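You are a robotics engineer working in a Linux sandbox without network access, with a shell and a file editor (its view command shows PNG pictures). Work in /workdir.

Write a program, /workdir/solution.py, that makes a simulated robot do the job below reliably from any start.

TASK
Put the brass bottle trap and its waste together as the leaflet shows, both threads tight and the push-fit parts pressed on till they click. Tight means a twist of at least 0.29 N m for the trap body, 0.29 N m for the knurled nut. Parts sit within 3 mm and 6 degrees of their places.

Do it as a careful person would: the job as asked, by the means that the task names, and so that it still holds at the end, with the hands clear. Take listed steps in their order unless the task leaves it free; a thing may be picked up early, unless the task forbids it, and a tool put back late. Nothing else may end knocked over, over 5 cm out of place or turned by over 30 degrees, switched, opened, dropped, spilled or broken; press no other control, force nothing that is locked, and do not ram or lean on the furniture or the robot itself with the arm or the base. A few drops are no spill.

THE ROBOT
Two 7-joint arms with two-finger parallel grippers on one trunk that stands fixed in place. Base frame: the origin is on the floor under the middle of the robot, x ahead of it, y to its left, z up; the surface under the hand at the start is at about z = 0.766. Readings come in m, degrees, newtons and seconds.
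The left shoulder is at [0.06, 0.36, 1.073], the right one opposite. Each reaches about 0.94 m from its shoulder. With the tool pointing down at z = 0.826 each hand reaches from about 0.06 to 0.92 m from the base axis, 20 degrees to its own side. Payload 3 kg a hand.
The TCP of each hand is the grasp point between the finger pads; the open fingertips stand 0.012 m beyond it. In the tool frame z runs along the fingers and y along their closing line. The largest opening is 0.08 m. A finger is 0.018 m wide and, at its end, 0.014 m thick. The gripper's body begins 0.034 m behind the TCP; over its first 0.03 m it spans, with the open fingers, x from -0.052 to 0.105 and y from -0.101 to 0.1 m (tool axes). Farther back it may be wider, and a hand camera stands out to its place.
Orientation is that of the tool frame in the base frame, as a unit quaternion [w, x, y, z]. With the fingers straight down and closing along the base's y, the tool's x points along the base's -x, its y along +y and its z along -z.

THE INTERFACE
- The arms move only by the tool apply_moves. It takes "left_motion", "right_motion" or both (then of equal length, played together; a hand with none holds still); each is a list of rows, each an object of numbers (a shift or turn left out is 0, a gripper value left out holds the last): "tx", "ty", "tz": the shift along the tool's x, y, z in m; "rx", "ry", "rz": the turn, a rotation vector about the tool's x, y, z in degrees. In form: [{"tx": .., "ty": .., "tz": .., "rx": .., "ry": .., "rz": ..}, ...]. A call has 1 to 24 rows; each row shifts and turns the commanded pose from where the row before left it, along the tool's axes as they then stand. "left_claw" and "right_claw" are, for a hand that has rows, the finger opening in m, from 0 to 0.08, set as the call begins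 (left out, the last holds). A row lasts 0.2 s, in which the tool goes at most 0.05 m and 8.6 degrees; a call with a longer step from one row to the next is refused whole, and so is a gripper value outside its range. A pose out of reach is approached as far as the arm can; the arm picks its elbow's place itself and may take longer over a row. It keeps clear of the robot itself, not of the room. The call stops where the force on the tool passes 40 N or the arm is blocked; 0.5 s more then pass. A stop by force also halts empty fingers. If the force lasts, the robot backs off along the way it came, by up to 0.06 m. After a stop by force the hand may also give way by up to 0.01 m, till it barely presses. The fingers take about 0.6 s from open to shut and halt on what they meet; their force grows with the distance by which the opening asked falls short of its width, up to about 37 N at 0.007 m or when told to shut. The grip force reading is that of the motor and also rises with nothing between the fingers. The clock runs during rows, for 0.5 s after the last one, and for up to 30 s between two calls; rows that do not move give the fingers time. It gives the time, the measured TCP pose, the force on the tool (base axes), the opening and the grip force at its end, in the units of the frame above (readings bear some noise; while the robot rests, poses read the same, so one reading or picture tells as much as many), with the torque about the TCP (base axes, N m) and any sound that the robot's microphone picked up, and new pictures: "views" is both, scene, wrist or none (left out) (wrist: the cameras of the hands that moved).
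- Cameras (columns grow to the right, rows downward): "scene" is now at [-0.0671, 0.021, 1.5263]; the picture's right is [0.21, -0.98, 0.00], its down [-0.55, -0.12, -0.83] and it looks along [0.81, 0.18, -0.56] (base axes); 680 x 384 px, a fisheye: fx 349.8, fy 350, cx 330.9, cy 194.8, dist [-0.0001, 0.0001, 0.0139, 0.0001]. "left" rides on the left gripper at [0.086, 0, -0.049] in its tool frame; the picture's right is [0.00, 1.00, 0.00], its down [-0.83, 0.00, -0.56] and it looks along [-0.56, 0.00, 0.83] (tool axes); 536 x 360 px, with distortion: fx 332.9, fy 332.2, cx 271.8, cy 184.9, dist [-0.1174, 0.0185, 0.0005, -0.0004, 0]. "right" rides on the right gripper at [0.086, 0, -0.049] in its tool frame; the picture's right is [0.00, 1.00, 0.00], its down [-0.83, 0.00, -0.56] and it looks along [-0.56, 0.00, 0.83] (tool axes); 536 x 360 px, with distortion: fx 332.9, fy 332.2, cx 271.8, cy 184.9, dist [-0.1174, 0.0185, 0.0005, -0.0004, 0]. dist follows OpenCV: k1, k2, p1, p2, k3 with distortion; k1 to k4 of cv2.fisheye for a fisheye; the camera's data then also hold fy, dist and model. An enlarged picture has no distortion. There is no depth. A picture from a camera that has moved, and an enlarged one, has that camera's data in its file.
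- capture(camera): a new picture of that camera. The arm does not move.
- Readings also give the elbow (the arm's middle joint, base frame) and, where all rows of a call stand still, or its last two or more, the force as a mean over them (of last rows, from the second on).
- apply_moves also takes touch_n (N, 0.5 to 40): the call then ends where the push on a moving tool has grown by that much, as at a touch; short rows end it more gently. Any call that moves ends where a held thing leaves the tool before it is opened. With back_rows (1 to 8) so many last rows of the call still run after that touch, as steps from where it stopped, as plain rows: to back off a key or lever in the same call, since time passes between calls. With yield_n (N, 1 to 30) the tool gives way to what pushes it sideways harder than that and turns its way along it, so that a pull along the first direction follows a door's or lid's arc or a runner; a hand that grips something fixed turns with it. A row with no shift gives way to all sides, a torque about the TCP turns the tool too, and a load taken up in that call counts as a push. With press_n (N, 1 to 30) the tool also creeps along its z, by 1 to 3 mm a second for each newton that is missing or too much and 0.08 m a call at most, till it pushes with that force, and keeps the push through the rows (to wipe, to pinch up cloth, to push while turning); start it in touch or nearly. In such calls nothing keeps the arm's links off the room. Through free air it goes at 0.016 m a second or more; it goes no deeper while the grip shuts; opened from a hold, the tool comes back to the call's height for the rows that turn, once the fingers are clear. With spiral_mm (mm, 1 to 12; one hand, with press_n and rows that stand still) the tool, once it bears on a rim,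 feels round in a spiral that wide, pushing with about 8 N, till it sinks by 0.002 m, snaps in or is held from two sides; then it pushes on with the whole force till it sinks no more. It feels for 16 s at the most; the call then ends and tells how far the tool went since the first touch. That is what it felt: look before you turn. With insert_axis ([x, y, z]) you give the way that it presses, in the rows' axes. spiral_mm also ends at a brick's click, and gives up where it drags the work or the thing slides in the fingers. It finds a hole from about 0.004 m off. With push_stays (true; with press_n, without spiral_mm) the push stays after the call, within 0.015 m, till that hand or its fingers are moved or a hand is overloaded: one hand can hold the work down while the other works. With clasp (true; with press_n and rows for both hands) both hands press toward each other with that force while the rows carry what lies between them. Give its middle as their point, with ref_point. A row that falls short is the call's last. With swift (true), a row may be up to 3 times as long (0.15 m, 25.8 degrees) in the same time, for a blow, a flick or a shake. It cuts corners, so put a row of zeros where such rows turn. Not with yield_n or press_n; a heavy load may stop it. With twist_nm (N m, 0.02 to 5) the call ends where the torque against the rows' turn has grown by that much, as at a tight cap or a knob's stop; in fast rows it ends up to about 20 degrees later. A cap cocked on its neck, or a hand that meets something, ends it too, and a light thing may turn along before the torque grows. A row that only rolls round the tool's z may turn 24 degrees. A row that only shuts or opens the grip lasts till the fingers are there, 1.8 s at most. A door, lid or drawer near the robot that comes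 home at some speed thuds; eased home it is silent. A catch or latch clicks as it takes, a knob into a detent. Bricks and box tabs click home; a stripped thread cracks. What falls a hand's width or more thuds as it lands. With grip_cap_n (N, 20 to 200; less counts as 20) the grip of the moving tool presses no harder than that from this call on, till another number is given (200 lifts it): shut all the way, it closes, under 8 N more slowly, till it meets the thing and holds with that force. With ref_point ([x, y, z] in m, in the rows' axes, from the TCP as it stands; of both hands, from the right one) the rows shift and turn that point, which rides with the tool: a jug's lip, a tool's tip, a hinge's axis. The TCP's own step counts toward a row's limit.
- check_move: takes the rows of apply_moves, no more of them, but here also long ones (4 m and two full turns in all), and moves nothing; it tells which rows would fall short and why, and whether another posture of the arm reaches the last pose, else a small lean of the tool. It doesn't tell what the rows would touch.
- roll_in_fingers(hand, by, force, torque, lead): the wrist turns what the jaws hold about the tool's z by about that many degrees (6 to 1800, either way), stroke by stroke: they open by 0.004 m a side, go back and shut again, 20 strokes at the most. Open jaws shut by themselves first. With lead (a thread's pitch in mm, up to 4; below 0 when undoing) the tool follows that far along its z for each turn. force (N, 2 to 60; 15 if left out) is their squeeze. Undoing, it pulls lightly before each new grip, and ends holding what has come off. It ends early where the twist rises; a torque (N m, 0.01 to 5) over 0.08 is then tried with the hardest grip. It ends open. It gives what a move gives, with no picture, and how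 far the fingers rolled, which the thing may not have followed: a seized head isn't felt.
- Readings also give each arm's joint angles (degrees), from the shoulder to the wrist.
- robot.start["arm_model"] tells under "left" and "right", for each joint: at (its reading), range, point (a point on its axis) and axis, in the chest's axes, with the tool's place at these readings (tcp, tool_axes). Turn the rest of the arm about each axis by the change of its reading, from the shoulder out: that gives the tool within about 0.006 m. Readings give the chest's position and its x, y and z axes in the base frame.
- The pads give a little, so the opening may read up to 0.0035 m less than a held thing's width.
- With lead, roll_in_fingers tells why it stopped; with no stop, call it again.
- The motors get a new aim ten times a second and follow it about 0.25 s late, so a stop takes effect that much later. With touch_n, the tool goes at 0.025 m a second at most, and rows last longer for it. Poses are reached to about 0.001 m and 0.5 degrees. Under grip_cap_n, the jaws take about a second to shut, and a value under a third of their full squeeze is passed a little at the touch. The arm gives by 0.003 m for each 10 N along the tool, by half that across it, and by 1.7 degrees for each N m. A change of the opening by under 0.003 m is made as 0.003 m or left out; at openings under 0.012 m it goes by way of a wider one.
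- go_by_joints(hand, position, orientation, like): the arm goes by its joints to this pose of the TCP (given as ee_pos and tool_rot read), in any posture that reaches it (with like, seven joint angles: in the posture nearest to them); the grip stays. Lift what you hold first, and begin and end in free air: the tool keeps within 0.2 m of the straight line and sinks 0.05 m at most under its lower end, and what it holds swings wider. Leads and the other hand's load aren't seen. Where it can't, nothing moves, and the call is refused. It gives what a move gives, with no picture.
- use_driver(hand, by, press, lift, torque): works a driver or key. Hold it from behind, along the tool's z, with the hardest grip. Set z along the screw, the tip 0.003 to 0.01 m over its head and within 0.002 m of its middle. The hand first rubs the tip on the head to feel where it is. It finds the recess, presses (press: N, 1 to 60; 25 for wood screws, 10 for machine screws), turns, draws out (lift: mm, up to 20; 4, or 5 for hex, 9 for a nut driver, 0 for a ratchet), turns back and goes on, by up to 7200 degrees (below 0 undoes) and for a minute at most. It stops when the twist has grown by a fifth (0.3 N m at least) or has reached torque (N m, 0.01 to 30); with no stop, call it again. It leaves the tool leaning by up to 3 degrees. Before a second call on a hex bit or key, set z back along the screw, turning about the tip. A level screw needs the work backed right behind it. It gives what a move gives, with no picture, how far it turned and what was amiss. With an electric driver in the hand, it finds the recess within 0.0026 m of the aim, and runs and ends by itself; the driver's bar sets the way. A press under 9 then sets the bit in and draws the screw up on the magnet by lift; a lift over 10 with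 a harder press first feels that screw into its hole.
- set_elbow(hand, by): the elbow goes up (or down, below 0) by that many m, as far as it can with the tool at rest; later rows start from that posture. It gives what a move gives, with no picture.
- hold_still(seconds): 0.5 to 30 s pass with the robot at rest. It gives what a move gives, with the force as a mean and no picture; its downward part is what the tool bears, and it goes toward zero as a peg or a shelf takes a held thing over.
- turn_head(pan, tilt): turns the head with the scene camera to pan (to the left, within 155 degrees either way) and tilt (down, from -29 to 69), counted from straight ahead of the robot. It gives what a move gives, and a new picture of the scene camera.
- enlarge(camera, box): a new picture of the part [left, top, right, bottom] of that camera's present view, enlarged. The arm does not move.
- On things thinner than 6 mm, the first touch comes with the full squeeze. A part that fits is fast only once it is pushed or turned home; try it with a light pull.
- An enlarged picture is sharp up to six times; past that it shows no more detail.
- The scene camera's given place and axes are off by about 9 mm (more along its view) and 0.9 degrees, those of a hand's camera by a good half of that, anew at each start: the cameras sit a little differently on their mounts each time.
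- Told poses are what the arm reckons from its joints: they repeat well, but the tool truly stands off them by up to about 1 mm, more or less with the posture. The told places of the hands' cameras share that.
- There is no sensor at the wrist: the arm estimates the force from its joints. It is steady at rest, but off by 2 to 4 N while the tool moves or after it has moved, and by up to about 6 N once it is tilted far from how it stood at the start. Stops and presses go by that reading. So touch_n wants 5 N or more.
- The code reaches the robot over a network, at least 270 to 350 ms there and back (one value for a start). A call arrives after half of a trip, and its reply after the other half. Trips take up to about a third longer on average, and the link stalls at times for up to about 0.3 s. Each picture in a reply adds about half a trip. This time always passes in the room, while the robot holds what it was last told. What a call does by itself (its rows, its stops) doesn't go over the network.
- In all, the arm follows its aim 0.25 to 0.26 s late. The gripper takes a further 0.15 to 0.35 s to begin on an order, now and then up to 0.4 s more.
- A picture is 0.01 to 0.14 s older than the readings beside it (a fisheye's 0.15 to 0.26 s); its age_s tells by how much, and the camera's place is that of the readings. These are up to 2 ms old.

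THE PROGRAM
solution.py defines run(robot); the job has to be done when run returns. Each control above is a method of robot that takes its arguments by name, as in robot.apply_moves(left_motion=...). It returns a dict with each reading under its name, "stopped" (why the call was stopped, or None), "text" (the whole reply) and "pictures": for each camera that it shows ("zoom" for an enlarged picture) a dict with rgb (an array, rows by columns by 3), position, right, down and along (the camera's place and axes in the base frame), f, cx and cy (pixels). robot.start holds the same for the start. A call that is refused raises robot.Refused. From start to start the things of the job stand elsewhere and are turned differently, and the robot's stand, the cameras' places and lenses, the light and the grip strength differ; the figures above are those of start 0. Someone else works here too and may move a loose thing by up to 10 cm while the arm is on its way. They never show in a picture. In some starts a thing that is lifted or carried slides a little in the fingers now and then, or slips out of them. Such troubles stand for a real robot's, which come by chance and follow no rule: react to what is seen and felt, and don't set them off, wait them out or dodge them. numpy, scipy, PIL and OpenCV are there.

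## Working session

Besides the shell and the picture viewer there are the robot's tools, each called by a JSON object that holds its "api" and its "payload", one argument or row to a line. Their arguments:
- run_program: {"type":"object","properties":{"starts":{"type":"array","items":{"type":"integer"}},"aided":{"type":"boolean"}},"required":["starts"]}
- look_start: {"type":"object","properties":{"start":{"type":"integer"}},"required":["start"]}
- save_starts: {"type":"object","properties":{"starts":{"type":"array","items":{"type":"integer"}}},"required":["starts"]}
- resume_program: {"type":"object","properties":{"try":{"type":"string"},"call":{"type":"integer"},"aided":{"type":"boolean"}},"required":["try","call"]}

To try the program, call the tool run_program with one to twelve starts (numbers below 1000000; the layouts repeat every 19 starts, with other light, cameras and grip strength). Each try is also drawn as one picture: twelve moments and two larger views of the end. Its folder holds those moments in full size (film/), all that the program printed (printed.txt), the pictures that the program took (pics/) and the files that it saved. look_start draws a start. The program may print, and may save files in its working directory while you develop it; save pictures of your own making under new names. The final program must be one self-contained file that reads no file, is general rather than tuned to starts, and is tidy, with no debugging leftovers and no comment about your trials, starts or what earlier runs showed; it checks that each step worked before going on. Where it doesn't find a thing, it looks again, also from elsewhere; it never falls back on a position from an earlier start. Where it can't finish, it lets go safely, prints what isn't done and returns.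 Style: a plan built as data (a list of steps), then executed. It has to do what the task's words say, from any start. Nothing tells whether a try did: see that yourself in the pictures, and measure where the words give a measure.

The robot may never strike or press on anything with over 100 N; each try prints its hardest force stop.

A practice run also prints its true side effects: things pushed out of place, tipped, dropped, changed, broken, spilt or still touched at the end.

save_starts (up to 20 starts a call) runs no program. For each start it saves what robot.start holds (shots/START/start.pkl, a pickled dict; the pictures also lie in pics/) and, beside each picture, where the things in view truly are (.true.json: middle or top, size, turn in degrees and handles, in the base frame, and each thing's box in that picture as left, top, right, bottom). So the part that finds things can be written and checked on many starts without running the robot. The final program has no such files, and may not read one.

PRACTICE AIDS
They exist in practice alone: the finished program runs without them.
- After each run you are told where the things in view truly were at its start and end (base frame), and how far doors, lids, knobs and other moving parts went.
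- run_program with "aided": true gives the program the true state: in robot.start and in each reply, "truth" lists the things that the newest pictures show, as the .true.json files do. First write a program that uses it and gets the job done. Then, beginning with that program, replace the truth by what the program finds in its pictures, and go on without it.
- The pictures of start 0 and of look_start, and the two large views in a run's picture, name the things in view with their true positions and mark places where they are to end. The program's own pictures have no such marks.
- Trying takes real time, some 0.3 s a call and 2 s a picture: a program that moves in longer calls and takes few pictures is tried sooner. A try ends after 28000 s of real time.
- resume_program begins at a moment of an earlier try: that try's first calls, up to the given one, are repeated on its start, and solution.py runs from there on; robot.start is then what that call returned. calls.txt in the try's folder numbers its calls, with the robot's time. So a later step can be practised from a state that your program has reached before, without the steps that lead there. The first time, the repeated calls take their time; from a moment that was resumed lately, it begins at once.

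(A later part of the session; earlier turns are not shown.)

```bash
cd /workdir; cat src/d_room.py src/e_hand.py
```

```text
# ---------------------------------------------------------------- the room and the arms

COUNTER_HEIGHT = 0.766
# In the kit's frame: the origin is on the board under the bottle, x points at the leaflet.
COUNTER = Block((-355, 350), (-385, 900), (-800, -9))
BOARD = Block((-100, 210), (-370, 210), (-9, 0))
LEAFLET = Block((0, 100), (-370, 50), (0, 306)), shift(X * 0.0945) @ turn(Y * 12.8)
JUG = Turned([(0, 0), (62, 0), (62, 138), (0, 138)]), shift([0.272, 0.24, 0])
KEEP_OUT = [
    Block((-90, 350), (228, 900), (-9, 38)),       # small toiletries beside the board
    Block((-150, 350), (295, 900), (-9, 60)),
    Block((100, 350), (300, 900), (-9, 275)),      # tall bottles
    Block((250, 350), (-385, 900), (-9, 120)),     # glasses behind the board
    Block((190, 350), (-24, 900), (535, 1500)),    # wall cupboard
    Block((350, 900), (-900, 900), (-800, 1500)),  # walls
    Block((-900, 900), (-900, -685), (-800, 1500))]
TRUNK = Block((-300, 110), (-170, 170), (0, 1650))

# In the tool's frame.
FINGERTIP = 0.012
HAND_BODY = np.vstack([block.skin(0.013) for block in (
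    Block((-22, 22), (-102, 102), (-100, -34)), Block((-32, 32), (-65, 65), (-105, -50)),
    Block((-52, -32), (-18, 18), (-100, -48)), Block((66, 106), (-20, 20), (-69, -30)))])


def fingers(opening):
    """The two fingers at an opening, as solids in the tool's frame."""
    return [(block, turn(Z * side) @ shift(Y * opening / 2)) for side in (0, 180) for block in (
        Block((-9, 9), (0, 15.5), (3, 12)), Block((-9, 9), (0, 20), (-8, 3)),
        Block((-10.5, 10.5), (0, 27), (-34, -8)))]


def hand_balls(opening, load=None):
    """The hand and what it holds, as bunches of points in the tool's frame with a margin for each."""
    groups = [(HAND_BODY, 4 * MM)]
    groups += [(apply(pose, block.skin(0.01)), MM / 2) for block, pose in fingers(opening)]
    if load:
        groups += [(apply(pose, shape.skin(0.012)), 2 * MM) for shape, pose in load[0].solids(load[1])]
    balls = np.vstack([np.c_[points, np.full(len(points), margin)] for points, margin in groups])
    bunches = [np.resize(balls, (len(balls) // 32 * 32 + 32, 4))]
    while len(bunches) < 32:
        bunches = [half for bunch in bunches
                   for half in np.split(bunch[bunch[:, np.ptp(bunch, axis=0).argmax()].argsort()], 2)]
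    return np.array(bunches)[..., :3], np.array(bunches)[..., 3]


class Room:
    """Where the kit and its parts are, and what the arms have to keep clear of."""

    def __init__(self, kit):
        self.kit = kit
        self.loose = {}
        self.fitted = {BOTTLE: np.eye(4)}

    def pose_of(self, part):
        return self.kit @ self.fitted[part] if part in self.fitted else self.loose[part]

    def on_axis(self, height, heading=0.0):
        """The pose of an upright part on the trap's axis, with its foot at a height in mm."""
        return self.kit @ shift(Z * height * MM) @ turn(Z * heading)

    def height_of(self, pose):
        return (pose[2, 3] - self.kit[2, 3]) / MM

    def heading_of(self, pose):
        return heading_of(self.kit[:3, :3].T @ pose[:3, 0])

    def stack(self, but=None):
        return [solid for part in self.fitted if part is not but
                for solid in part.solids(self.pose_of(part))]

    def ground(self, points):
        """The points on the stand, the board or the counter that lie under these points."""
        local = apply(inverse(self.kit), points)
        local[..., 2] = COUNTER.high[2]
        for block in (BOARD, STAND):
            over = ((local > block.low) & (local < block.high))[..., :2].all(axis=-1)
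            local[..., 2] = np.where(over, block.high[2], local[..., 2])
        return apply(self.kit, local)

    def spots(self):
        """A grid of the places where a loose part can be."""
        local = np.mgrid[-0.34:0.22:0.004, -0.38:0.33:0.004, 0:1].reshape(3, -1).T
        block, pose = LEAFLET
        return self.ground(apply(self.kit, local[block.distance(apply(inverse(pose), local)) > 0.008]))

    def solids(self, snug):
        """All solids, each with whether the hand may come close to it."""
        yield from ((block, self.kit, True) for block in (COUNTER, BOARD))
        yield from ((block, self.kit, False) for block in KEEP_OUT)
        yield from ((shape, self.kit @ pose, False) for shape, pose in (LEAFLET, JUG))
        yield TRUNK, np.eye(4), False
        for part in (*self.fitted, *self.loose):
            yield from ((*solid, part in snug) for solid in part.solids(self.pose_of(part)))

    def clearance(self, points, margins, snug=(), enough=0.04):
        """The least free gap round each set of balls; close work counts only where it touches."""
        least = np.full(points.shape[:-2], enough)
        margins, centres = np.broadcast_to(margins, points.shape[:-1]), points.mean(axis=-2)
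        reach = (np.linalg.norm(points - centres[..., None, :], axis=-1) + margins).max(axis=-1)
        for shape, pose, close in self.solids(snug):
            near = shape.distance(apply(inverse(pose), centres)) < reach + np.maximum(least, 0) * (not close)
            gaps = (shape.distance(apply(inverse(pose), points[near])) - margins[near]).min(axis=-1)
            least[near] = np.minimum(least[near], np.where(close & (gaps >= 0), enough, gaps))
        return least

    def hand_clearance(self, poses, balls, snug=()):
        """The least free gap round a hand in each of the poses."""
        poses = poses[..., None, :, :]
        points = balls[0] @ np.swapaxes(poses[..., :3, :3], -1, -2) + poses[..., None, :3, 3]
        return self.clearance(points, balls[1], snug, 0.02).min(axis=-1)

    def gaps(self, arm, postures, balls):
        """The least free gap round an arm and its hand in each posture."""
        tools = arm.forward(postures.reshape(-1, 7))[0].reshape(*postures.shape[:-1], 4, 4)
        return np.minimum(self.hand_clearance(tools, balls), self.clearance(arm.balls(postures), arm.RADII))


class Arm:
    """The kinematics of one arm, for many postures (rows of joint angles) at once."""

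    RADII = np.array([75, 75, 75, 70, 60, 50, 70, 65, 65, 65, 58]) * MM
    EASY = np.array([15, 10, 0, 105, 0, 65, -20])

    def __init__(self, model, chest):
        self.zero = np.array(model["at"])
        self.low, self.high = np.array(model["range"]).T
        self.points = apply(chest, np.array(model["point"]))
        self.axes = unit(np.array(model["axis"])) @ chest[:3, :3].T
        self.tool = shift(model["tcp"])
        self.tool[:3, :3] = Rotation.from_matrix(np.array(model["tool_axes"]).T).as_matrix()
        self.tool = chest @ self.tool
        spread = np.array([60, 45, 75, 45, 120, 55, 130]) * np.random.default_rng(0).uniform(-1, 1, (24, 7))
        spread[:3, :6], spread[:3, 6] = 0, (-110, 0, 80)
        self.seeds = self.EASY + spread

    def forward(self, joints):
        """The tool's pose, and a point on and the direction of each joint's axis."""
        turned, moved = np.eye(3) * np.ones((len(joints), 1, 1)), np.zeros((len(joints), 3))
        points, axes = [], []
        for point, axis, angle in zip(self.points, self.axes, (joints - self.zero).T):
            points.append(turned @ point + moved)
            axes.append(turned @ axis)
            turned = turned @ Rotation.from_rotvec(angle[:, None] * axis, degrees=True).as_matrix()
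            moved = points[-1] - turned @ point
        chain = np.eye(4) * np.ones((len(joints), 1, 1))
        chain[:, :3, :3], chain[:, :3, 3] = turned, moved
        return chain @ self.tool, np.stack(points, axis=1), np.stack(axes, axis=1)

    def solve(self, goals, joints, rounds):
        """The postures nearest to the given ones that reach the goals, and whether they do."""
        joints, off = joints.copy(), np.ones(len(joints), bool)
        for _ in range(rounds):
            tools, points, axes = self.forward(joints[off])
            turns = Rotation.from_matrix(goals[off, :3, :3] @ np.swapaxes(tools[:, :3, :3], 1, 2))
            misses = np.c_[goals[off, :3, 3] - tools[:, :3, 3], turns.as_rotvec() / 4]
            slopes = np.concatenate([np.cross(axes, tools[:, None, :3, 3] - points), axes / 4], axis=2)
            weights = np.linalg.solve(np.swapaxes(slopes, 1, 2) @ slopes + 3e-4 * np.eye(6), misses[..., None])
            steps = np.degrees(slopes @ weights)[..., 0]
            steps /= np.maximum(1, abs(steps).max(axis=1, keepdims=True) / 17)
            joints[off] = np.clip(joints[off] + steps, self.low, self.high)
            off[off] = np.linalg.norm(misses, axis=1) > MM
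            if not off.any():
                break
        return joints, ~off

    def follow(self, paths, joints, rounds=14):
        """The postures along each path of poses, and whether the whole path is reached."""
        postures, reached = [], True
        for goals in np.swapaxes(paths, 0, 1):
            joints, there = self.solve(goals, joints, 14 if postures else rounds)
            postures.append(joints)
            reached = reached & there
        return np.stack(postures, axis=1), reached

    def play(self, postures):
        """How far the joints stay from their stops."""
        return np.minimum(postures - self.low, self.high - postures).min(axis=-1)

    def balls(self, postures):
        """The middles of the balls of RADII that cover the links from the elbow on."""
        tools, points, axes = self.forward(postures.reshape(-1, 7))
        elbow, wrist, side, back = points[:, 3], points[:, 4], axes[:, 5], -tools[:, :3, 2]
        up = axes[:, 4] * np.sign(((elbow - wrist) * axes[:, 4]).sum(axis=1, keepdims=True))
        balls = [points[:, 2], elbow + 0.04 * axes[:, 3], elbow - 0.04 * axes[:, 3], wrist + 0.25 * up,
                 wrist + 0.17 * up + 0.05 * side, wrist + 0.09 * up + 0.08 * side, wrist + 0.075 * side,
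                 wrist - 0.01 * side, *(tools[:, :3, 3] + back * way for way in (0.232, 0.167, 0.125))]
        return np.stack(balls, axis=1).reshape(*postures.shape[:-1], -1, 3)


@dataclass
class Option:
    """A way of doing something: the tool's poses, its cost and, once solved, the first posture."""
    cost: float
    path: list
    joints: np.ndarray = None


def best_option(room, arm, options, balls, snug=(), limit=np.inf):
    """The cheapest option under the limit that the arm can follow with room to spare, or None."""
    options = [option for option in options if option.cost < limit]
    if not options:
        return None
    paths = np.array([option.path for option in options])
    gaps = room.hand_clearance(paths, balls, snug).min(axis=1)
    costs = np.array([option.cost for option in options]) + 2.5 * np.clip(1 - gaps / 0.02, 0, 1) ** 2
    order = [i for i in np.argsort(costs) if gaps[i] >= 0]
    best = None
    while order and costs[order[0]] < limit:
        batch, order = np.repeat(order[:8], len(arm.seeds)), order[8:]
        seeds = np.resize(arm.seeds, (len(batch), 7))
        postures, reached = arm.follow(paths[batch], seeds, rounds=35)
        play = arm.play(postures).min(axis=1)
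        gap = room.clearance(arm.balls(postures), arm.RADII).min(axis=1)
        totals = (costs[batch] + 3 * np.clip(1 - play / 30, 0, 1) + 1.5 * np.clip(1 - gap / 0.04, 0, 1)
                  + (((postures - arm.EASY) / (arm.high - arm.low)) ** 2).sum(axis=2).mean(axis=1))
        smooth = abs(np.diff(postures[..., :6], axis=1)).max(axis=(1, 2), initial=0) < 50
        totals[~(reached & smooth & (play > 8) & (gap > 0))] = np.inf
        i = totals.argmin()
        if totals[i] < limit:
            limit = totals[i]
            best = Option(limit, options[batch[i]].path, postures[i, 0])
    return best


def clear_routes(room, arm, joints, start, goal, goal_joints, balls):
    """Routes between two poses, the lowest first: straight up, across by joints, straight down.

    A route is given as the two ends of its crossing and the posture at the second one.
    """
    low = min(start[2, 3], goal[2, 3])
    lifts = np.array([[-back * room.kit[:3, 0] + Z * max(0, low + rise - end[2, 3]) for end in (start, goal)]
                      for back in (0, 0.08) for rise in (0, 0.03, 0.06, 0.1, 0.15, 0.2, 0.26, 0.32)])
    legs, usable = [], True
    for end, posture, ways in ((start, joints, lifts[:, 0]), (goal, goal_joints, lifts[:, 1])):
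        paths = np.array([[shift(way * share) @ end for share in np.linspace(0, 1, 5)] for way in ways])
        postures, reached = arm.follow(paths, np.tile(posture, (len(ways), 1)))
        usable = usable & reached & (arm.play(postures[:, -1]) > min(8, arm.play(posture) - 1))
        legs.append(postures)
    crossing = np.linspace(legs[0][:, -1], legs[1][:, -1], 22, axis=1)
    postures = np.concatenate([legs[0], crossing, legs[1][:, ::-1]], axis=1)
    gaps = room.gaps(arm, postures, balls)
    wanted = np.minimum(0.015, np.linspace(gaps[:, 0], gaps[:, -1], gaps.shape[1], axis=1) - 2 * MM)
    wanted[:, :5], wanted[:, -5:] = np.minimum(0.002, gaps[:, :1] - MM), np.minimum(0.002, gaps[:, -1:] - MM)
    usable = usable & (gaps > np.minimum(wanted, 0.004)).all(axis=1)
    order = np.argsort(np.maximum(wanted - gaps, 0).max(axis=1), kind="stable")
    return [(shift(lifts[i, 0]) @ start, shift(lifts[i, 1]) @ goal, legs[1][i, -1]) for i in order if usable[i]]


# ---------------------------------------------------------------- cameras and hands

ROW = "tx", "ty", "tz", "rx", "ry", "rz"


class Camera:
    def __init__(self, robot, name):
        self.robot, self.name = robot, name
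        self.lens = robot.start["pictures"][name]
        image = self.lens["rgb"] + 3.0
        self.grey = np.percentile(image[..., 2] / image[..., 0], 70)
        self.correction = np.eye(4)

    def look(self, pose, points):
        """An enlarged picture of the points, from the camera at a pose."""
        local = apply(inverse(pose), points)
        across = np.hypot(local[:, :1], local[:, 1:2]) + 1e-9
        reach = np.minimum(np.arctan2(across, local[:, 2:]), 1.2)
        if self.lens["model"] != "fisheye":
            reach = reach + reach ** 3 / 4
        pixels = [self.lens["cx"], self.lens["cy"]] + self.lens["f"] * reach * local[:, :2] / across
        size = np.array(self.lens["rgb"].shape[1::-1])
        low = np.clip(pixels.min(axis=0), 0, size - 60)
        high = np.clip(pixels.max(axis=0), low + 60, size)
        reply = self.robot.enlarge(camera=self.name, box=[int(edge) for edge in (*low, *high)])
        return View(reply["pictures"]["zoom"], self.correction, self.grey)


class Hand:
    """One arm with its gripper and camera. It keeps track of the pose last asked of it."""

    def __init__(self, robot, side, sounds):
        self.robot, self.side, self.sounds, self.reply = robot, side, sounds, robot.start
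        chest = shift(robot.start["chest position"])
        chest[:3, :3] = np.array(robot.start["chest axes"]).T
        self.arm = Arm(robot.start["arm_model"][side], chest)
        self.camera = Camera(robot, side)
        self.mount = inverse(self.measured) @ camera_pose(self.camera.lens)
        self.rest = tool_pose([0.33, 0.41 if side == "left" else -0.41, 1.08])
        self.pose = self.measured
        self.opening = self.grasped = self.reading("gripper_width")
        self.load = None

    def reading(self, name):
        return np.array(self.reply[f"{self.side}_{name}"], float)

    @property
    def measured(self):
        pose = shift(self.reading("ee_pos"))
        pose[:3, :3] = Rotation.from_quat(np.roll(self.reading("tool_rot"), -1)).as_matrix()
        return pose

    @property
    def yaw(self):
        return wrapped(heading_of(self.pose[:3, 1]) - 90)

    @property
    def joints(self):
        return self.reading("joint angles")

    def solids(self):
        """The fingers, and the part between them, as things that hide others."""
        held = self.load[0].solids(self.load[1]) if self.load else []
        return [(shape, self.measured @ pose) for shape, pose in fingers(self.reading("gripper_width")) + held]

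    def balls(self):
        return hand_balls(self.reading("gripper_width"), self.load)

    def look(self, centres, radius):
        """An enlarged picture of one or more points and what lies within a radius of them."""
        camera = self.measured @ self.mount
        around = radius * circle(1, 0.3) @ camera[:3, :3].T
        return self.camera.look(camera, np.vstack([centre + around for centre in np.atleast_2d(centres)]))

    def note(self, reply, goal, any_stop=False):
        """Take in the reply to a move. Tells whether a guard ended it; other stops are trouble."""
        self.reply, stop = reply, reply["stopped"] or ""
        self.sounds += [line for line in reply["text"].splitlines() if line.startswith("heard")]
        way, measured = goal[:3, 3] - self.pose[:3, 3], self.measured
        if "row's line" in stop and way.any():
            goal = shift(unit(way) * (unit(way) @ (measured - goal)[:3, 3])) @ goal
        elif stop or np.linalg.norm((measured - goal)[:3, 3]) > 0.015:
            goal = measured
        self.pose = goal
        if self.load and ("left the tool" in stop or self.reading("gripper_width") < self.grasped / 3):
            self.load = None
            raise Trouble("it slipped out of the fingers")
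        if stop and "asked" not in stop and not any_stop:
            raise Trouble(f"the {self.side} hand was stopped: {stop}")
        return bool(stop)

    def play(self, poses, **options):
        """Go through the poses, one row each. Tells whether a guard ended the move."""
        for first in range(0, len(poses), 24):
            rows, goal = [], self.pose
            for pose in poses[first:first + 24]:
                step = inverse(goal) @ pose
                way, rotation = step[:3, 3].round(4), rotation_of(step).round(1)
                rows.append(dict(zip(ROW, np.r_[way, rotation].tolist())))
                goal = goal @ shift(way) @ turn(rotation)
            reply = self.robot.apply_moves(**{f"{self.side}_motion": rows}, **options)
            if self.note(reply, goal, "spiral_mm" in options):
                return True
        return False

    def glide(self, goal, step=0.04, **options):
        """Go straight to a pose, in rows of at most a step."""
        way, rotation = (goal - self.pose)[:3, 3], rotation_of(goal @ inverse(self.pose))
        count = int(max(np.linalg.norm(way) / step, np.linalg.norm(rotation) / 8)) + 1
        return self.play([shift(way * share) @ turn(rotation * share, self.pose[:3, 3]) @ self.pose
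                          for share in np.arange(1, count + 1) / count], **options)

    def feel(self, goal, force, step=0.002):
        """Go toward a pose till something resists with a force. Tells whether something did."""
        before = None
        while self.glide(goal, step, touch_n=force):
            if before is not None and np.linalg.norm(self.measured[:3, 3] - before) < MM:
                return True
            before = self.measured[:3, 3]
        return False

    def swing_to(self, goal, joints):
        """Go to a pose by the joints."""
        rotation = np.roll(Rotation.from_matrix(goal[:3, :3]).as_quat(), 1)
        self.note(self.robot.go_by_joints(hand=self.side, position=goal[:3, 3].tolist(),
                                          orientation=rotation.tolist(), like=joints.tolist()), goal)

    def open(self, width):
        self.load = None
        if abs(width - self.opening) > MM:
            self.opening = width
            self.play([self.pose], **{f"{self.side}_claw": float(width)})

    def shut(self, force=200):
        """Shut the fingers, and give the width of what they hold."""
        self.opening = 0.0
        self.play([self.pose], grip_cap_n=force, **{f"{self.side}_claw": 0.0})
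        self.grasped = float(self.reading("gripper_width"))
        return self.grasped
```

```bash
cd /workdir; cat src/f_job.py src/h_screw.py src/i_plan.py
```

```text
# ---------------------------------------------------------------- the work

GOOD_FIT = 0.48
HEAD_POSES = (0, 48), (25, 45), (-25, 45), (0, 32), (0, 62)
# Views of the bottle that tell a hand camera's error: yaw, shift toward the robot, height.
CALIBRATION_VIEWS = (0, 0.05, 0.215), (-60, 0, 0.165), (60, 0, 0.165), (0, 0, 0.12)
YAWS = range(-180, 180, 10)
HOVER = 35  # mm over the trap at which a held part is measured
TILTS = 0, 15, -15, 30, -30, 45, -45, 60, -60, 68, -68, 78, -78, 90, -90


class Bench:
    """Getting about and finding things."""

    def __init__(self, robot):
        self.robot = robot
        self.sounds = []
        self.hands = [Hand(robot, side, self.sounds) for side in ("left", "right")]
        self.hand = self.hands[0]
        self.head = Camera(robot, "scene")
        self.head_pose = None
        self.room = None
        self.misses = []
        self.fallen = set()

    def choose(self, options, opening, snug=(), hands=None):
        """Make the hand that is best for one of the options the working one; give that option."""
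        best = None
        for hand in hands or sorted(self.hands, key=lambda hand: hand is not self.hand):
            limit = best.cost - 0.4 if best else np.inf
            option = best_option(self.room, hand.arm, options, hand_balls(opening), snug, limit)
            if option:
                best, chosen = option, hand
        if best is None:
            raise Trouble("neither hand can get there")
        self.hand = chosen
        return best

    def cross(self, hand, goal, joints):
        """Take a hand to a pose by a clear route, if there is one."""
        routes = clear_routes(self.room, hand.arm, hand.joints, hand.pose, goal, joints, hand.balls())
        for up, over, posture in routes[:4]:
            if not np.allclose(up, hand.pose):
                hand.glide(up)
            try:
                hand.swing_to(over, posture)
            except self.robot.Refused:
                continue
            if not np.allclose(over, goal):
                hand.glide(goal)
            return True
        return False

    def park(self, hand):
        if np.linalg.norm((hand.pose - hand.rest)[:3, 3]) < 0.01:
            return
        if self.room is None:
            hand.glide(hand.rest)
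            return
        joints = hand.arm.solve(hand.rest[None], hand.arm.seeds[1:2], 40)[0][0]
        for _ in range(4):
            if self.cross(hand, hand.rest, joints):
                return
            self.edge_away(hand)
        raise Trouble(f"the {hand.side} hand finds no way back")

    def edge_away(self, hand):
        """Move a hand a little, whichever way gives it the most room."""
        paths = np.array([[shift(way * length) @ hand.pose for length in (0.02, 0.04)]
                          for way in (-hand.pose[:3, 2], Z, X, -X, Y, -Y)])
        postures, reached = hand.arm.follow(paths, np.tile(hand.joints, (len(paths), 1)))
        gaps = self.room.gaps(hand.arm, postures, hand.balls()).min(axis=1)
        hand.glide(paths[np.where(reached, gaps, -1).argmax(), -1], touch_n=12)

    def park_both(self):
        for hand in self.hands:
            self.park(hand)

    def gets_to(self, option):
        """Take the working hand to the beginning of an option, with the other one out of the way."""
        self.park(self.hands[self.hand is self.hands[0]])
        for make_room in self.park, self.edge_away, self.edge_away:
            if self.cross(self.hand, option.path[0], option.joints):
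                return True
            make_room(self.hand)
        return self.cross(self.hand, option.path[0], option.joints)

    def travel(self, option):
        if not self.gets_to(option):
            raise Trouble("there is no clear way")

    def look_down_on(self, point, height=0.08, yaw=0):
        """Take a hand over a point, so that its camera sees it."""
        options = [Option(abs(wrapped(turned - yaw)) / 90 + abs(tilt) / 30,
                          [tool_pose(point, turned, tilt) @ shift(-Z * height)])
                   for turned in YAWS for tilt in (0, 20, -20)]
        self.travel(self.choose(options, 0.08))

    def find_kit(self):
        """Find the bottle in its stand with the head camera."""
        self.park_both()
        spots = np.mgrid[0.25:1.0:0.006, -0.7:0.7:0.006, 0:1].reshape(3, -1).T
        spots[:, 2] = COUNTER_HEIGHT - COUNTER.high[2]
        for pan, tilt in HEAD_POSES:
            self.turn_head(pan, tilt)
            view = self.head.look(self.head_pose, apply(self.head_pose, circle(1, 0.3) * 0.48 + Z))
            for score, pose in scan(view, BOTTLE, spots, view.coloured("brass"), [0])[:1]:
                if score > 0.4:
                    self.room = Room(shift(pose[:3, 3]))
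                    return
        raise Trouble("the bottle is nowhere to be seen")

    def turn_head(self, pan, tilt):
        reply = self.robot.turn_head(pan=float(pan), tilt=float(tilt))
        self.head_pose = camera_pose(reply["pictures"]["scene"])

    def measure_kit(self):
        """Measure the bottle's place and each hand camera's error; the height comes from a touch."""
        for hand in self.hands[::-1]:
            views = [self.view_bottle(hand, *where) for where in CALIBRATION_VIEWS]
            for span in (0.02, 0.004):
                self.calibrate_from(hand, views, span)
        lift = self.touch_bottle()
        self.room.kit = shift(Z * lift) @ self.room.kit
        for hand in self.hands:
            hand.camera.correction = shift(hand.mount[:3, :3].T @ Z * -lift) @ hand.camera.correction

    def view_bottle(self, hand, yaw, back, height):
        room = self.room
        inward = unit(apply(inverse(room.kit), hand.arm.points[0]) * [1, 1, 0])
        options = [Option(abs(turned) / 60 + pull / 0.04,
                          [room.kit @ tool_pose(Z * height - X * back + inward * pull, yaw + turned)])
                   for turned in (0, 20, -20) for pull in (0, 0.02, 0.04, 0.06)]
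        self.travel(self.choose(options, 0.08, hands=[hand]))
        view = hand.look(BOTTLE.middle(room.kit), 0.065 + back)
        if back:
            score, room.kit = fit(view, BOTTLE, room.kit, level(back))
            if score < 0.3:
                raise Trouble("the hand camera does not see the bottle")
        return view

    def calibrate_from(self, hand, views, span):
        room, sightings, headings = self.room, [], []
        middle = BOTTLE.middle(room.kit)
        for view in views:
            view.camera = view.told @ hand.camera.correction
            freedoms = level(span) + [slide(unit(middle - view.eye), 0.7 * span), swing(Z, 300 * span)]
            _, pose = fit(view, BOTTLE, room.kit, freedoms)
            sightings.append((view.told, apply(inverse(view.camera), BOTTLE.middle(pose))))
            headings.append(heading_of(pose[:3, 0]))
        correction, point, miss = calibrate(sightings, middle)
        if miss > span:
            raise Trouble("the views of the bottle disagree")
        hand.camera.correction = shift(hand.mount[:3, :3].T @ Z * (point - middle)[2]) @ correction
        room.kit = shift([*point[:2], room.kit[2, 3]]) @ turn(Z * np.median(headings))

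    def touch_bottle(self):
        """Feel the bottle's rim with the fingertips; tell how much higher it is than thought."""
        rim = BOTTLE.shape.height + FINGERTIP
        options = [Option(abs(yaw) / 90, [self.room.kit @ tool_pose(Z * (rim + 0.02), yaw)]) for yaw in YAWS]
        self.travel(self.choose(options, 0.03))
        self.hand.open(0.03)
        above = self.hand.pose
        touched = self.hand.feel(shift(-Z * 0.045) @ above, 6)
        height = self.hand.measured[2, 3] - 0.4 * MM
        self.hand.glide(above)
        if not touched:
            raise Trouble("the bottle's rim was not felt")
        return height - rim - self.room.kit[2, 3]

    def find_parts(self):
        self.survey(self.overview(), LOOSE_PARTS)

    def overview(self):
        """The head camera's pictures of the four quarters of the work place, set right by the bottle."""
        self.park_both()
        spots = self.room.spots()[::7]
        way = spots.mean(axis=0) - self.head_pose[:3, 3]
        self.turn_head(heading_of(way), 90 - np.degrees(np.arccos(-unit(way)[2])))
        offsets = (spots - self.room.kit[:3, 3] + [0.06, 0.025, 0])[:, :2]
        quarters = [spots[(offsets * side > -0.06).all(axis=1)] for side in itertools.product((1, -1), repeat=2)]
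        views = [self.head.look(self.head_pose, np.vstack([quarter, quarter + Z * 0.1])) for quarter in quarters]
        score, pose = fit(views[0], BOTTLE, self.room.kit, level(0.05), self.room.stack(but=BOTTLE))
        for view in views if score > 0.35 else ():
            view.camera = shift((self.room.kit - pose)[:3, 3]) @ view.camera
        return views

    def survey(self, views, parts):
        """Note where the parts are: the best fits go first, and no two share a place in a picture."""
        room, hits, spots = self.room, [], self.room.spots()
        free = {view: np.ones(view.rgb.shape[:2], np.uint8) for view in views}
        for view in views:
            view.blank(free[view], [(part.shape, room.pose_of(part)) for part in room.fitted])
            for part in parts:
                room.loose.pop(part, None)
                mask = view.coloured(part.colour) * free[view]
                for score, pose in self.scan_for(view, part, spots, mask):
                    score -= 0.15 * sum(other is part and agree(part, pose, missed, 0.02, 35)
                                        for other, missed in self.misses)
                    hits.append((view, part, score, pose))
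        for view, part, score, pose in sorted(hits, key=lambda hit: -evidence(*hit)):
            skin = apply(pose, part.shape.skin(0.005))
            if score > 0.33 and part not in room.loose and view.share(free[view], skin) > 0.5:
                room.loose[part] = pose
                for other in views:
                    other.blank(free[other], part.solids(pose))

    def scan_for(self, view, part, spots, mask):
        """Fits of a loose part as it is laid out, or as it may lie after a fall."""
        if part in self.fallen:
            return scan(view, part, spots, mask, (0, *part.rests, *part.props[1::2]))
        return scan(view, part, spots + Z * part.pedestal * MM, mask, (0, *part.rests))

    def find(self, part):
        """Look for a part with the head camera and, failing that, with the hands all round."""
        alike = [other for other in LOOSE_PARTS if other.colour == part.colour and other not in self.room.fitted]
        self.survey(self.overview(), alike)
        for x, y, yaw in (0.05, -0.08, 70), (0.05, 0.1, -70), (0, -0.26, 0), (-0.2, -0.2, 0), (-0.2, 0.15, 0):
            if part in self.room.loose:
                return
            known = dict(self.room.loose)
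            spot = apply(self.room.kit, np.array([x, y, 0]))
            self.look_down_on(spot, 0.28, yaw)
            self.survey([self.hand.look(spot, 0.3)], [part])
            self.room.loose.update(known)
        if part not in self.room.loose:
            raise Trouble("it is nowhere to be seen")

    def examine(self, part):
        """Fit a loose part anew in a close picture; forget its place if it is not there."""
        room, hand = self.room, self.hand
        guess = room.loose.pop(part)
        view = hand.look(part.middle(guess), part.shape.reach + 0.025 + 0.02 * bool(part.extras))
        blockers = hand.solids() + room.stack()
        hits = [fit(view, part, guess, lying_freely(part, guess, 0.02), blockers)]
        if hits[0][0] < GOOD_FIT + 0.07 or part.extras:
            spots = room.spots()
            spots = spots[np.linalg.norm((spots - part.middle(guess))[:, :2], axis=1) < 0.04]
            hits += [fit(view, part, pose, lying_freely(part, pose, 0.004), blockers)
                     for _, pose in self.scan_for(view, part, spots, view.coloured(part.colour))[:3]]
        hit = max(hits, key=lambda hit: evidence(view, part, *hit, blockers))
        depth = slide(unit(part.middle(hit[1]) - view.eye), 0.014)
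        free = fit(view, part, hit[1], level(0.003) + [depth] + leaning(8), blockers)
        sunk = part.lowest(free[1]) < room.ground(part.middle(free[1]))[2] - 2 * MM
        score, pose = hit if sunk or agree(part, hit[1], free[1], 0.0035, 4) else better(hit, free)
        if score < GOOD_FIT or any(np.linalg.norm(other.middle(place) - part.middle(pose)) < 0.02
                                   for other, place in room.loose.items()):
            self.misses.append((part, guess))
            return None
        room.loose[part] = pose
        return pose

    def look_again_at(self, part):
        """Examine a loose part from above; forget its place if no hand gets over it."""
        pose = self.room.loose[part]
        try:
            self.look_down_on(part.middle(pose), 0.14 + part.shape.height / 2)
        except Trouble:
            self.misses.append((part, self.room.loose.pop(part)))
        else:
            self.examine(part)

    def locate_trap(self, view, part):
        """Set the trap's axis by a close picture: first by all of the trap, then by one of its parts."""
        room, pose = self.room, self.room.pose_of(part)
        others, hand = room.stack(but=part), self.hand.solids()
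        trap = replace(part, extras=[(shape, inverse(pose) @ place) for shape, place in room.stack()])
        score, seen = fit(view, trap, pose, level(0.004), hand)
        if score > 0.33 + 0.025 * np.linalg.norm((seen - pose)[:3, 3]) / MM:
            score, closer = search(view, part, seen, level(0.0006), 1.2, hand + others, rounds=8)
            seen = closer if score > 0.4 and agree(part, seen, closer, 1.3 * MM) else seen
            room.kit = shift((seen - pose)[:3, 3]) @ room.kit


PITCH = 2.0    # mm
TURNS = 3
TIGHT = 0.32   # N m: over the twist asked, as the arm only estimates it
AIM = 0.5      # N m
STIFF = 0.055  # N m by which the twist grows for each degree once the seal bears


class Plumber(Fitter):
    """Screwing the threaded parts tight."""

    def __init__(self, robot):
        super().__init__(robot)
        self.turned = {}

    def screw_tight(self, step):
        part, room = step.part, self.room
        self.turned.setdefault(part, 0.0)
        tool, span = self.take_up_strokes(step)
        hand, posture, roll = self.hand, self.hand.joints, lean_of(tool) > 179

        def at(angle, turned):
            """The tool at an angle along its stroke, when the part has been turned so far."""
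            height = part.seat + PITCH * max(0, TURNS - turned / 360)
            return room.on_axis(height, -angle) @ tool

        def sweep(first, last, per_row, driving):
            angles = np.linspace(first, last, int(abs(last - first) / per_row) + 2)[1:]
            hand.play([at(angle, self.turned[part] + driving * (angle - first)) for angle in angles])
            self.turned[part] += driving * (last - first)
            return last

        angle, twists = 0.0, [0.0]
        while not is_tight(twists) and len(twists) < 16:
            if angle > span - 14:
                angle = sweep(angle, 0, 22 if roll else 8.3, False)
                if abs(hand.joints - posture).max() > 5:  # the elbow creeps from stroke to stroke
                    with suppress(self.robot.Refused):
                        hand.swing_to(hand.pose, posture)
            if abs(hand.shut(step.squeeze) / MM - part.width + 1) > 3:
                hand.open(opening_for(part, 10))
                raise Trouble("the fingers do not get hold of it")
            free = 360 * TURNS - 6 - self.turned[part]
            if free > 3:
                angle = sweep(angle, min(span, angle + free), 12 if roll else 8.3, True)
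                hand.open(opening_for(part, 10))
            else:
                angle = sweep(angle, angle + max(4.5, 2 + (AIM - max(0, twists[-1])) / STIFF), 2, True)
                twists.append(self.let_go_and_weigh(part))
        if not roll:
            sweep(angle, 0, 8.3, False)
        hand.glide(hand.pose @ shift(-Z * 0.05), 0.02)
        if not is_tight(twists):
            raise Trouble(f"the twist is only {twists[-1]:.2f} N m")
        self.check_thread(step)

    def let_go_and_weigh(self, part):
        """The twist that the fingers hold: the drop in the torque as they open."""
        hand = self.hand
        held = hand.reading("moment")[2]
        hand.open(opening_for(part, 10))
        hand.play([hand.pose] * 3)
        return held - hand.reading("moment")[2]

    def take_up_strokes(self, step):
        """Bring a hand round the part, at the beginning of the longest stroke that it can make.

        Gives the tool's pose there in the frame of the part, and the stroke's angle.
        """
        part, room = step.part, self.room
        height = part.seat + PITCH * max(0, TURNS - self.turned[part] / 360)
        room.fitted[part] = shift(Z * (height * MM - room.fitted[part][2, 3])) @ room.fitted[part]
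        options = []
        for span, tilt, yaw in itertools.product(step.strokes, step.tilts, YAWS):
            tool = tool_pose(Z * step.grip * MM, yaw, tilt)
            tool = shift(-0.004 * tool[:3, 2] * [1, 1, 0]) @ tool
            arc = [room.on_axis(height, -angle) @ tool for angle in np.linspace(0, span, 7)]
            options.append(Option(250 / span + abs(tilt - step.tilts[0]) / 30, [arc[0] @ shift(-Z * 0.05), *arc]))
        option = self.choose(options, opening_for(part, 10), room.fitted)
        self.travel(option)
        tool = inverse(room.on_axis(height)) @ option.path[1]
        span = 6 * -rotation_of(option.path[2] @ inverse(option.path[1]))[2]
        self.hand.open(opening_for(part, 10))
        self.locate_trap(self.hand.look(part.middle(room.pose_of(part)), part.shape.reach + 0.03), part)
        if self.hand.feel(room.on_axis(height) @ tool, 8, 0.005):
            self.hand.glide(option.path[0])
            raise Trouble("the fingers met something on their way in")
        return tool, span

    def check_thread(self, step):
        """Check in a picture that the part has gone all the way down its thread."""
        part, room = step.part, self.room
        room.fitted[part] = seat = shift(Z * part.seat * MM) @ turn(Z * (step.heading or 0))
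        pose = self.inspect(PutOn(part, step.onto, part.seat + 8, part.seat, part.seat))
        room.fitted.setdefault(part, seat)
        if pose is None or room.height_of(pose) > part.seat + 2.5:
            raise Trouble("it is not screwed home")


def is_tight(twists):
    """Whether the twist was enough in three grips, or in two and well over that in one of them."""
    return sum((twist > TIGHT) + (twist > AIM - 0.05) / 2 for twist in twists) > 2


# ---------------------------------------------------------------- the plan

@dataclass
class Prepare:
    words: str
    action: str

    def do(self, plumber):
        getattr(plumber, self.action)()


@dataclass
class PutOn:
    """Put a part on the trap. The heights are those of its foot over the board, in mm."""
    part: Part
    onto: Part
    mouth: float            # where it first meets the trap if it is off the axis
    release: float          # how far it is carried down
    rest: float             # where it comes to rest
    click: bool = False
    heading: float = None

    @property
    def words(self):
        return f"put the {self.part.name} on the {self.onto.name}" + " till it clicks" * self.click

    def do(self, plumber):
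        plumber.put_on(self)


@dataclass
class Screw:
    """Screw a part tight, gripped so many mm over its foot, with one of the tilts and strokes."""
    part: Part
    onto: Part
    grip: float
    tilts: tuple
    strokes: tuple
    squeeze: float = 200
    heading: float = None

    @property
    def words(self):
        return f"screw the {self.part.name} tight"

    def do(self, plumber):
        plumber.screw_tight(self)


PLAN = [
    Prepare("find the bottle", "find_kit"),
    Prepare("measure the bottle's place", "measure_kit"),
    Prepare("find the parts", "find_parts"),
    PutOn(BLACK_SEAL, BOTTLE, mouth=83, release=81.5, rest=66),
    PutOn(BODY, BOTTLE, mouth=83, release=77, rest=77, heading=-82),
    Screw(BODY, BOTTLE, grip=67, tilts=(0,), strokes=(180, 140, 100), heading=-90),
    PutOn(TUBE, BODY, mouth=137, release=93, rest=93),
    PutOn(WASHER, TUBE, mouth=203, release=166, rest=137),
    PutOn(NUT, TUBE, mouth=187, release=164, rest=134),
    Screw(NUT, BODY, grip=13, tilts=(-62, -72, -82), strokes=(100, 80, 60), squeeze=30),
    PutOn(WASTE, TUBE, mouth=203, release=187, rest=187, click=True),
    PutOn(WHITE_SEAL, WASTE, mouth=237, release=235.5, rest=231),
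    PutOn(FLANGE, WASTE, mouth=237, release=225, rest=225, click=True),
    PutOn(CATCHER, FLANGE, mouth=243, release=225, rest=225),
    PutOn(DOME, CATCHER, mouth=261, release=251, rest=251, click=True),
    Prepare("take the hands clear", "park_both"),
]
LOOSE_PARTS = [step.part for step in PLAN if isinstance(step, PutOn)]
TRIES = 7


def attempt(plumber, step):
    """Do a step, again if need be. Tells whether it worked."""
    for _ in range(TRIES):
        try:
            step.do(plumber)
            return True
        except Exception as trouble:
            print(f"Trying to {step.words}: {trouble}")
        try:
            plumber.recover()
        except Exception as trouble:
            print(f"Putting it back: {trouble}")
    return False


def run(robot):
    plumber = Plumber(robot)
    for index, step in enumerate(PLAN):
        if not attempt(plumber, step):
            attempt(plumber, PLAN[-1])
            print("Not done:", "; ".join(step.words for step in PLAN[index:-1] or [step]))
            return
    print("The trap is put together.")
```

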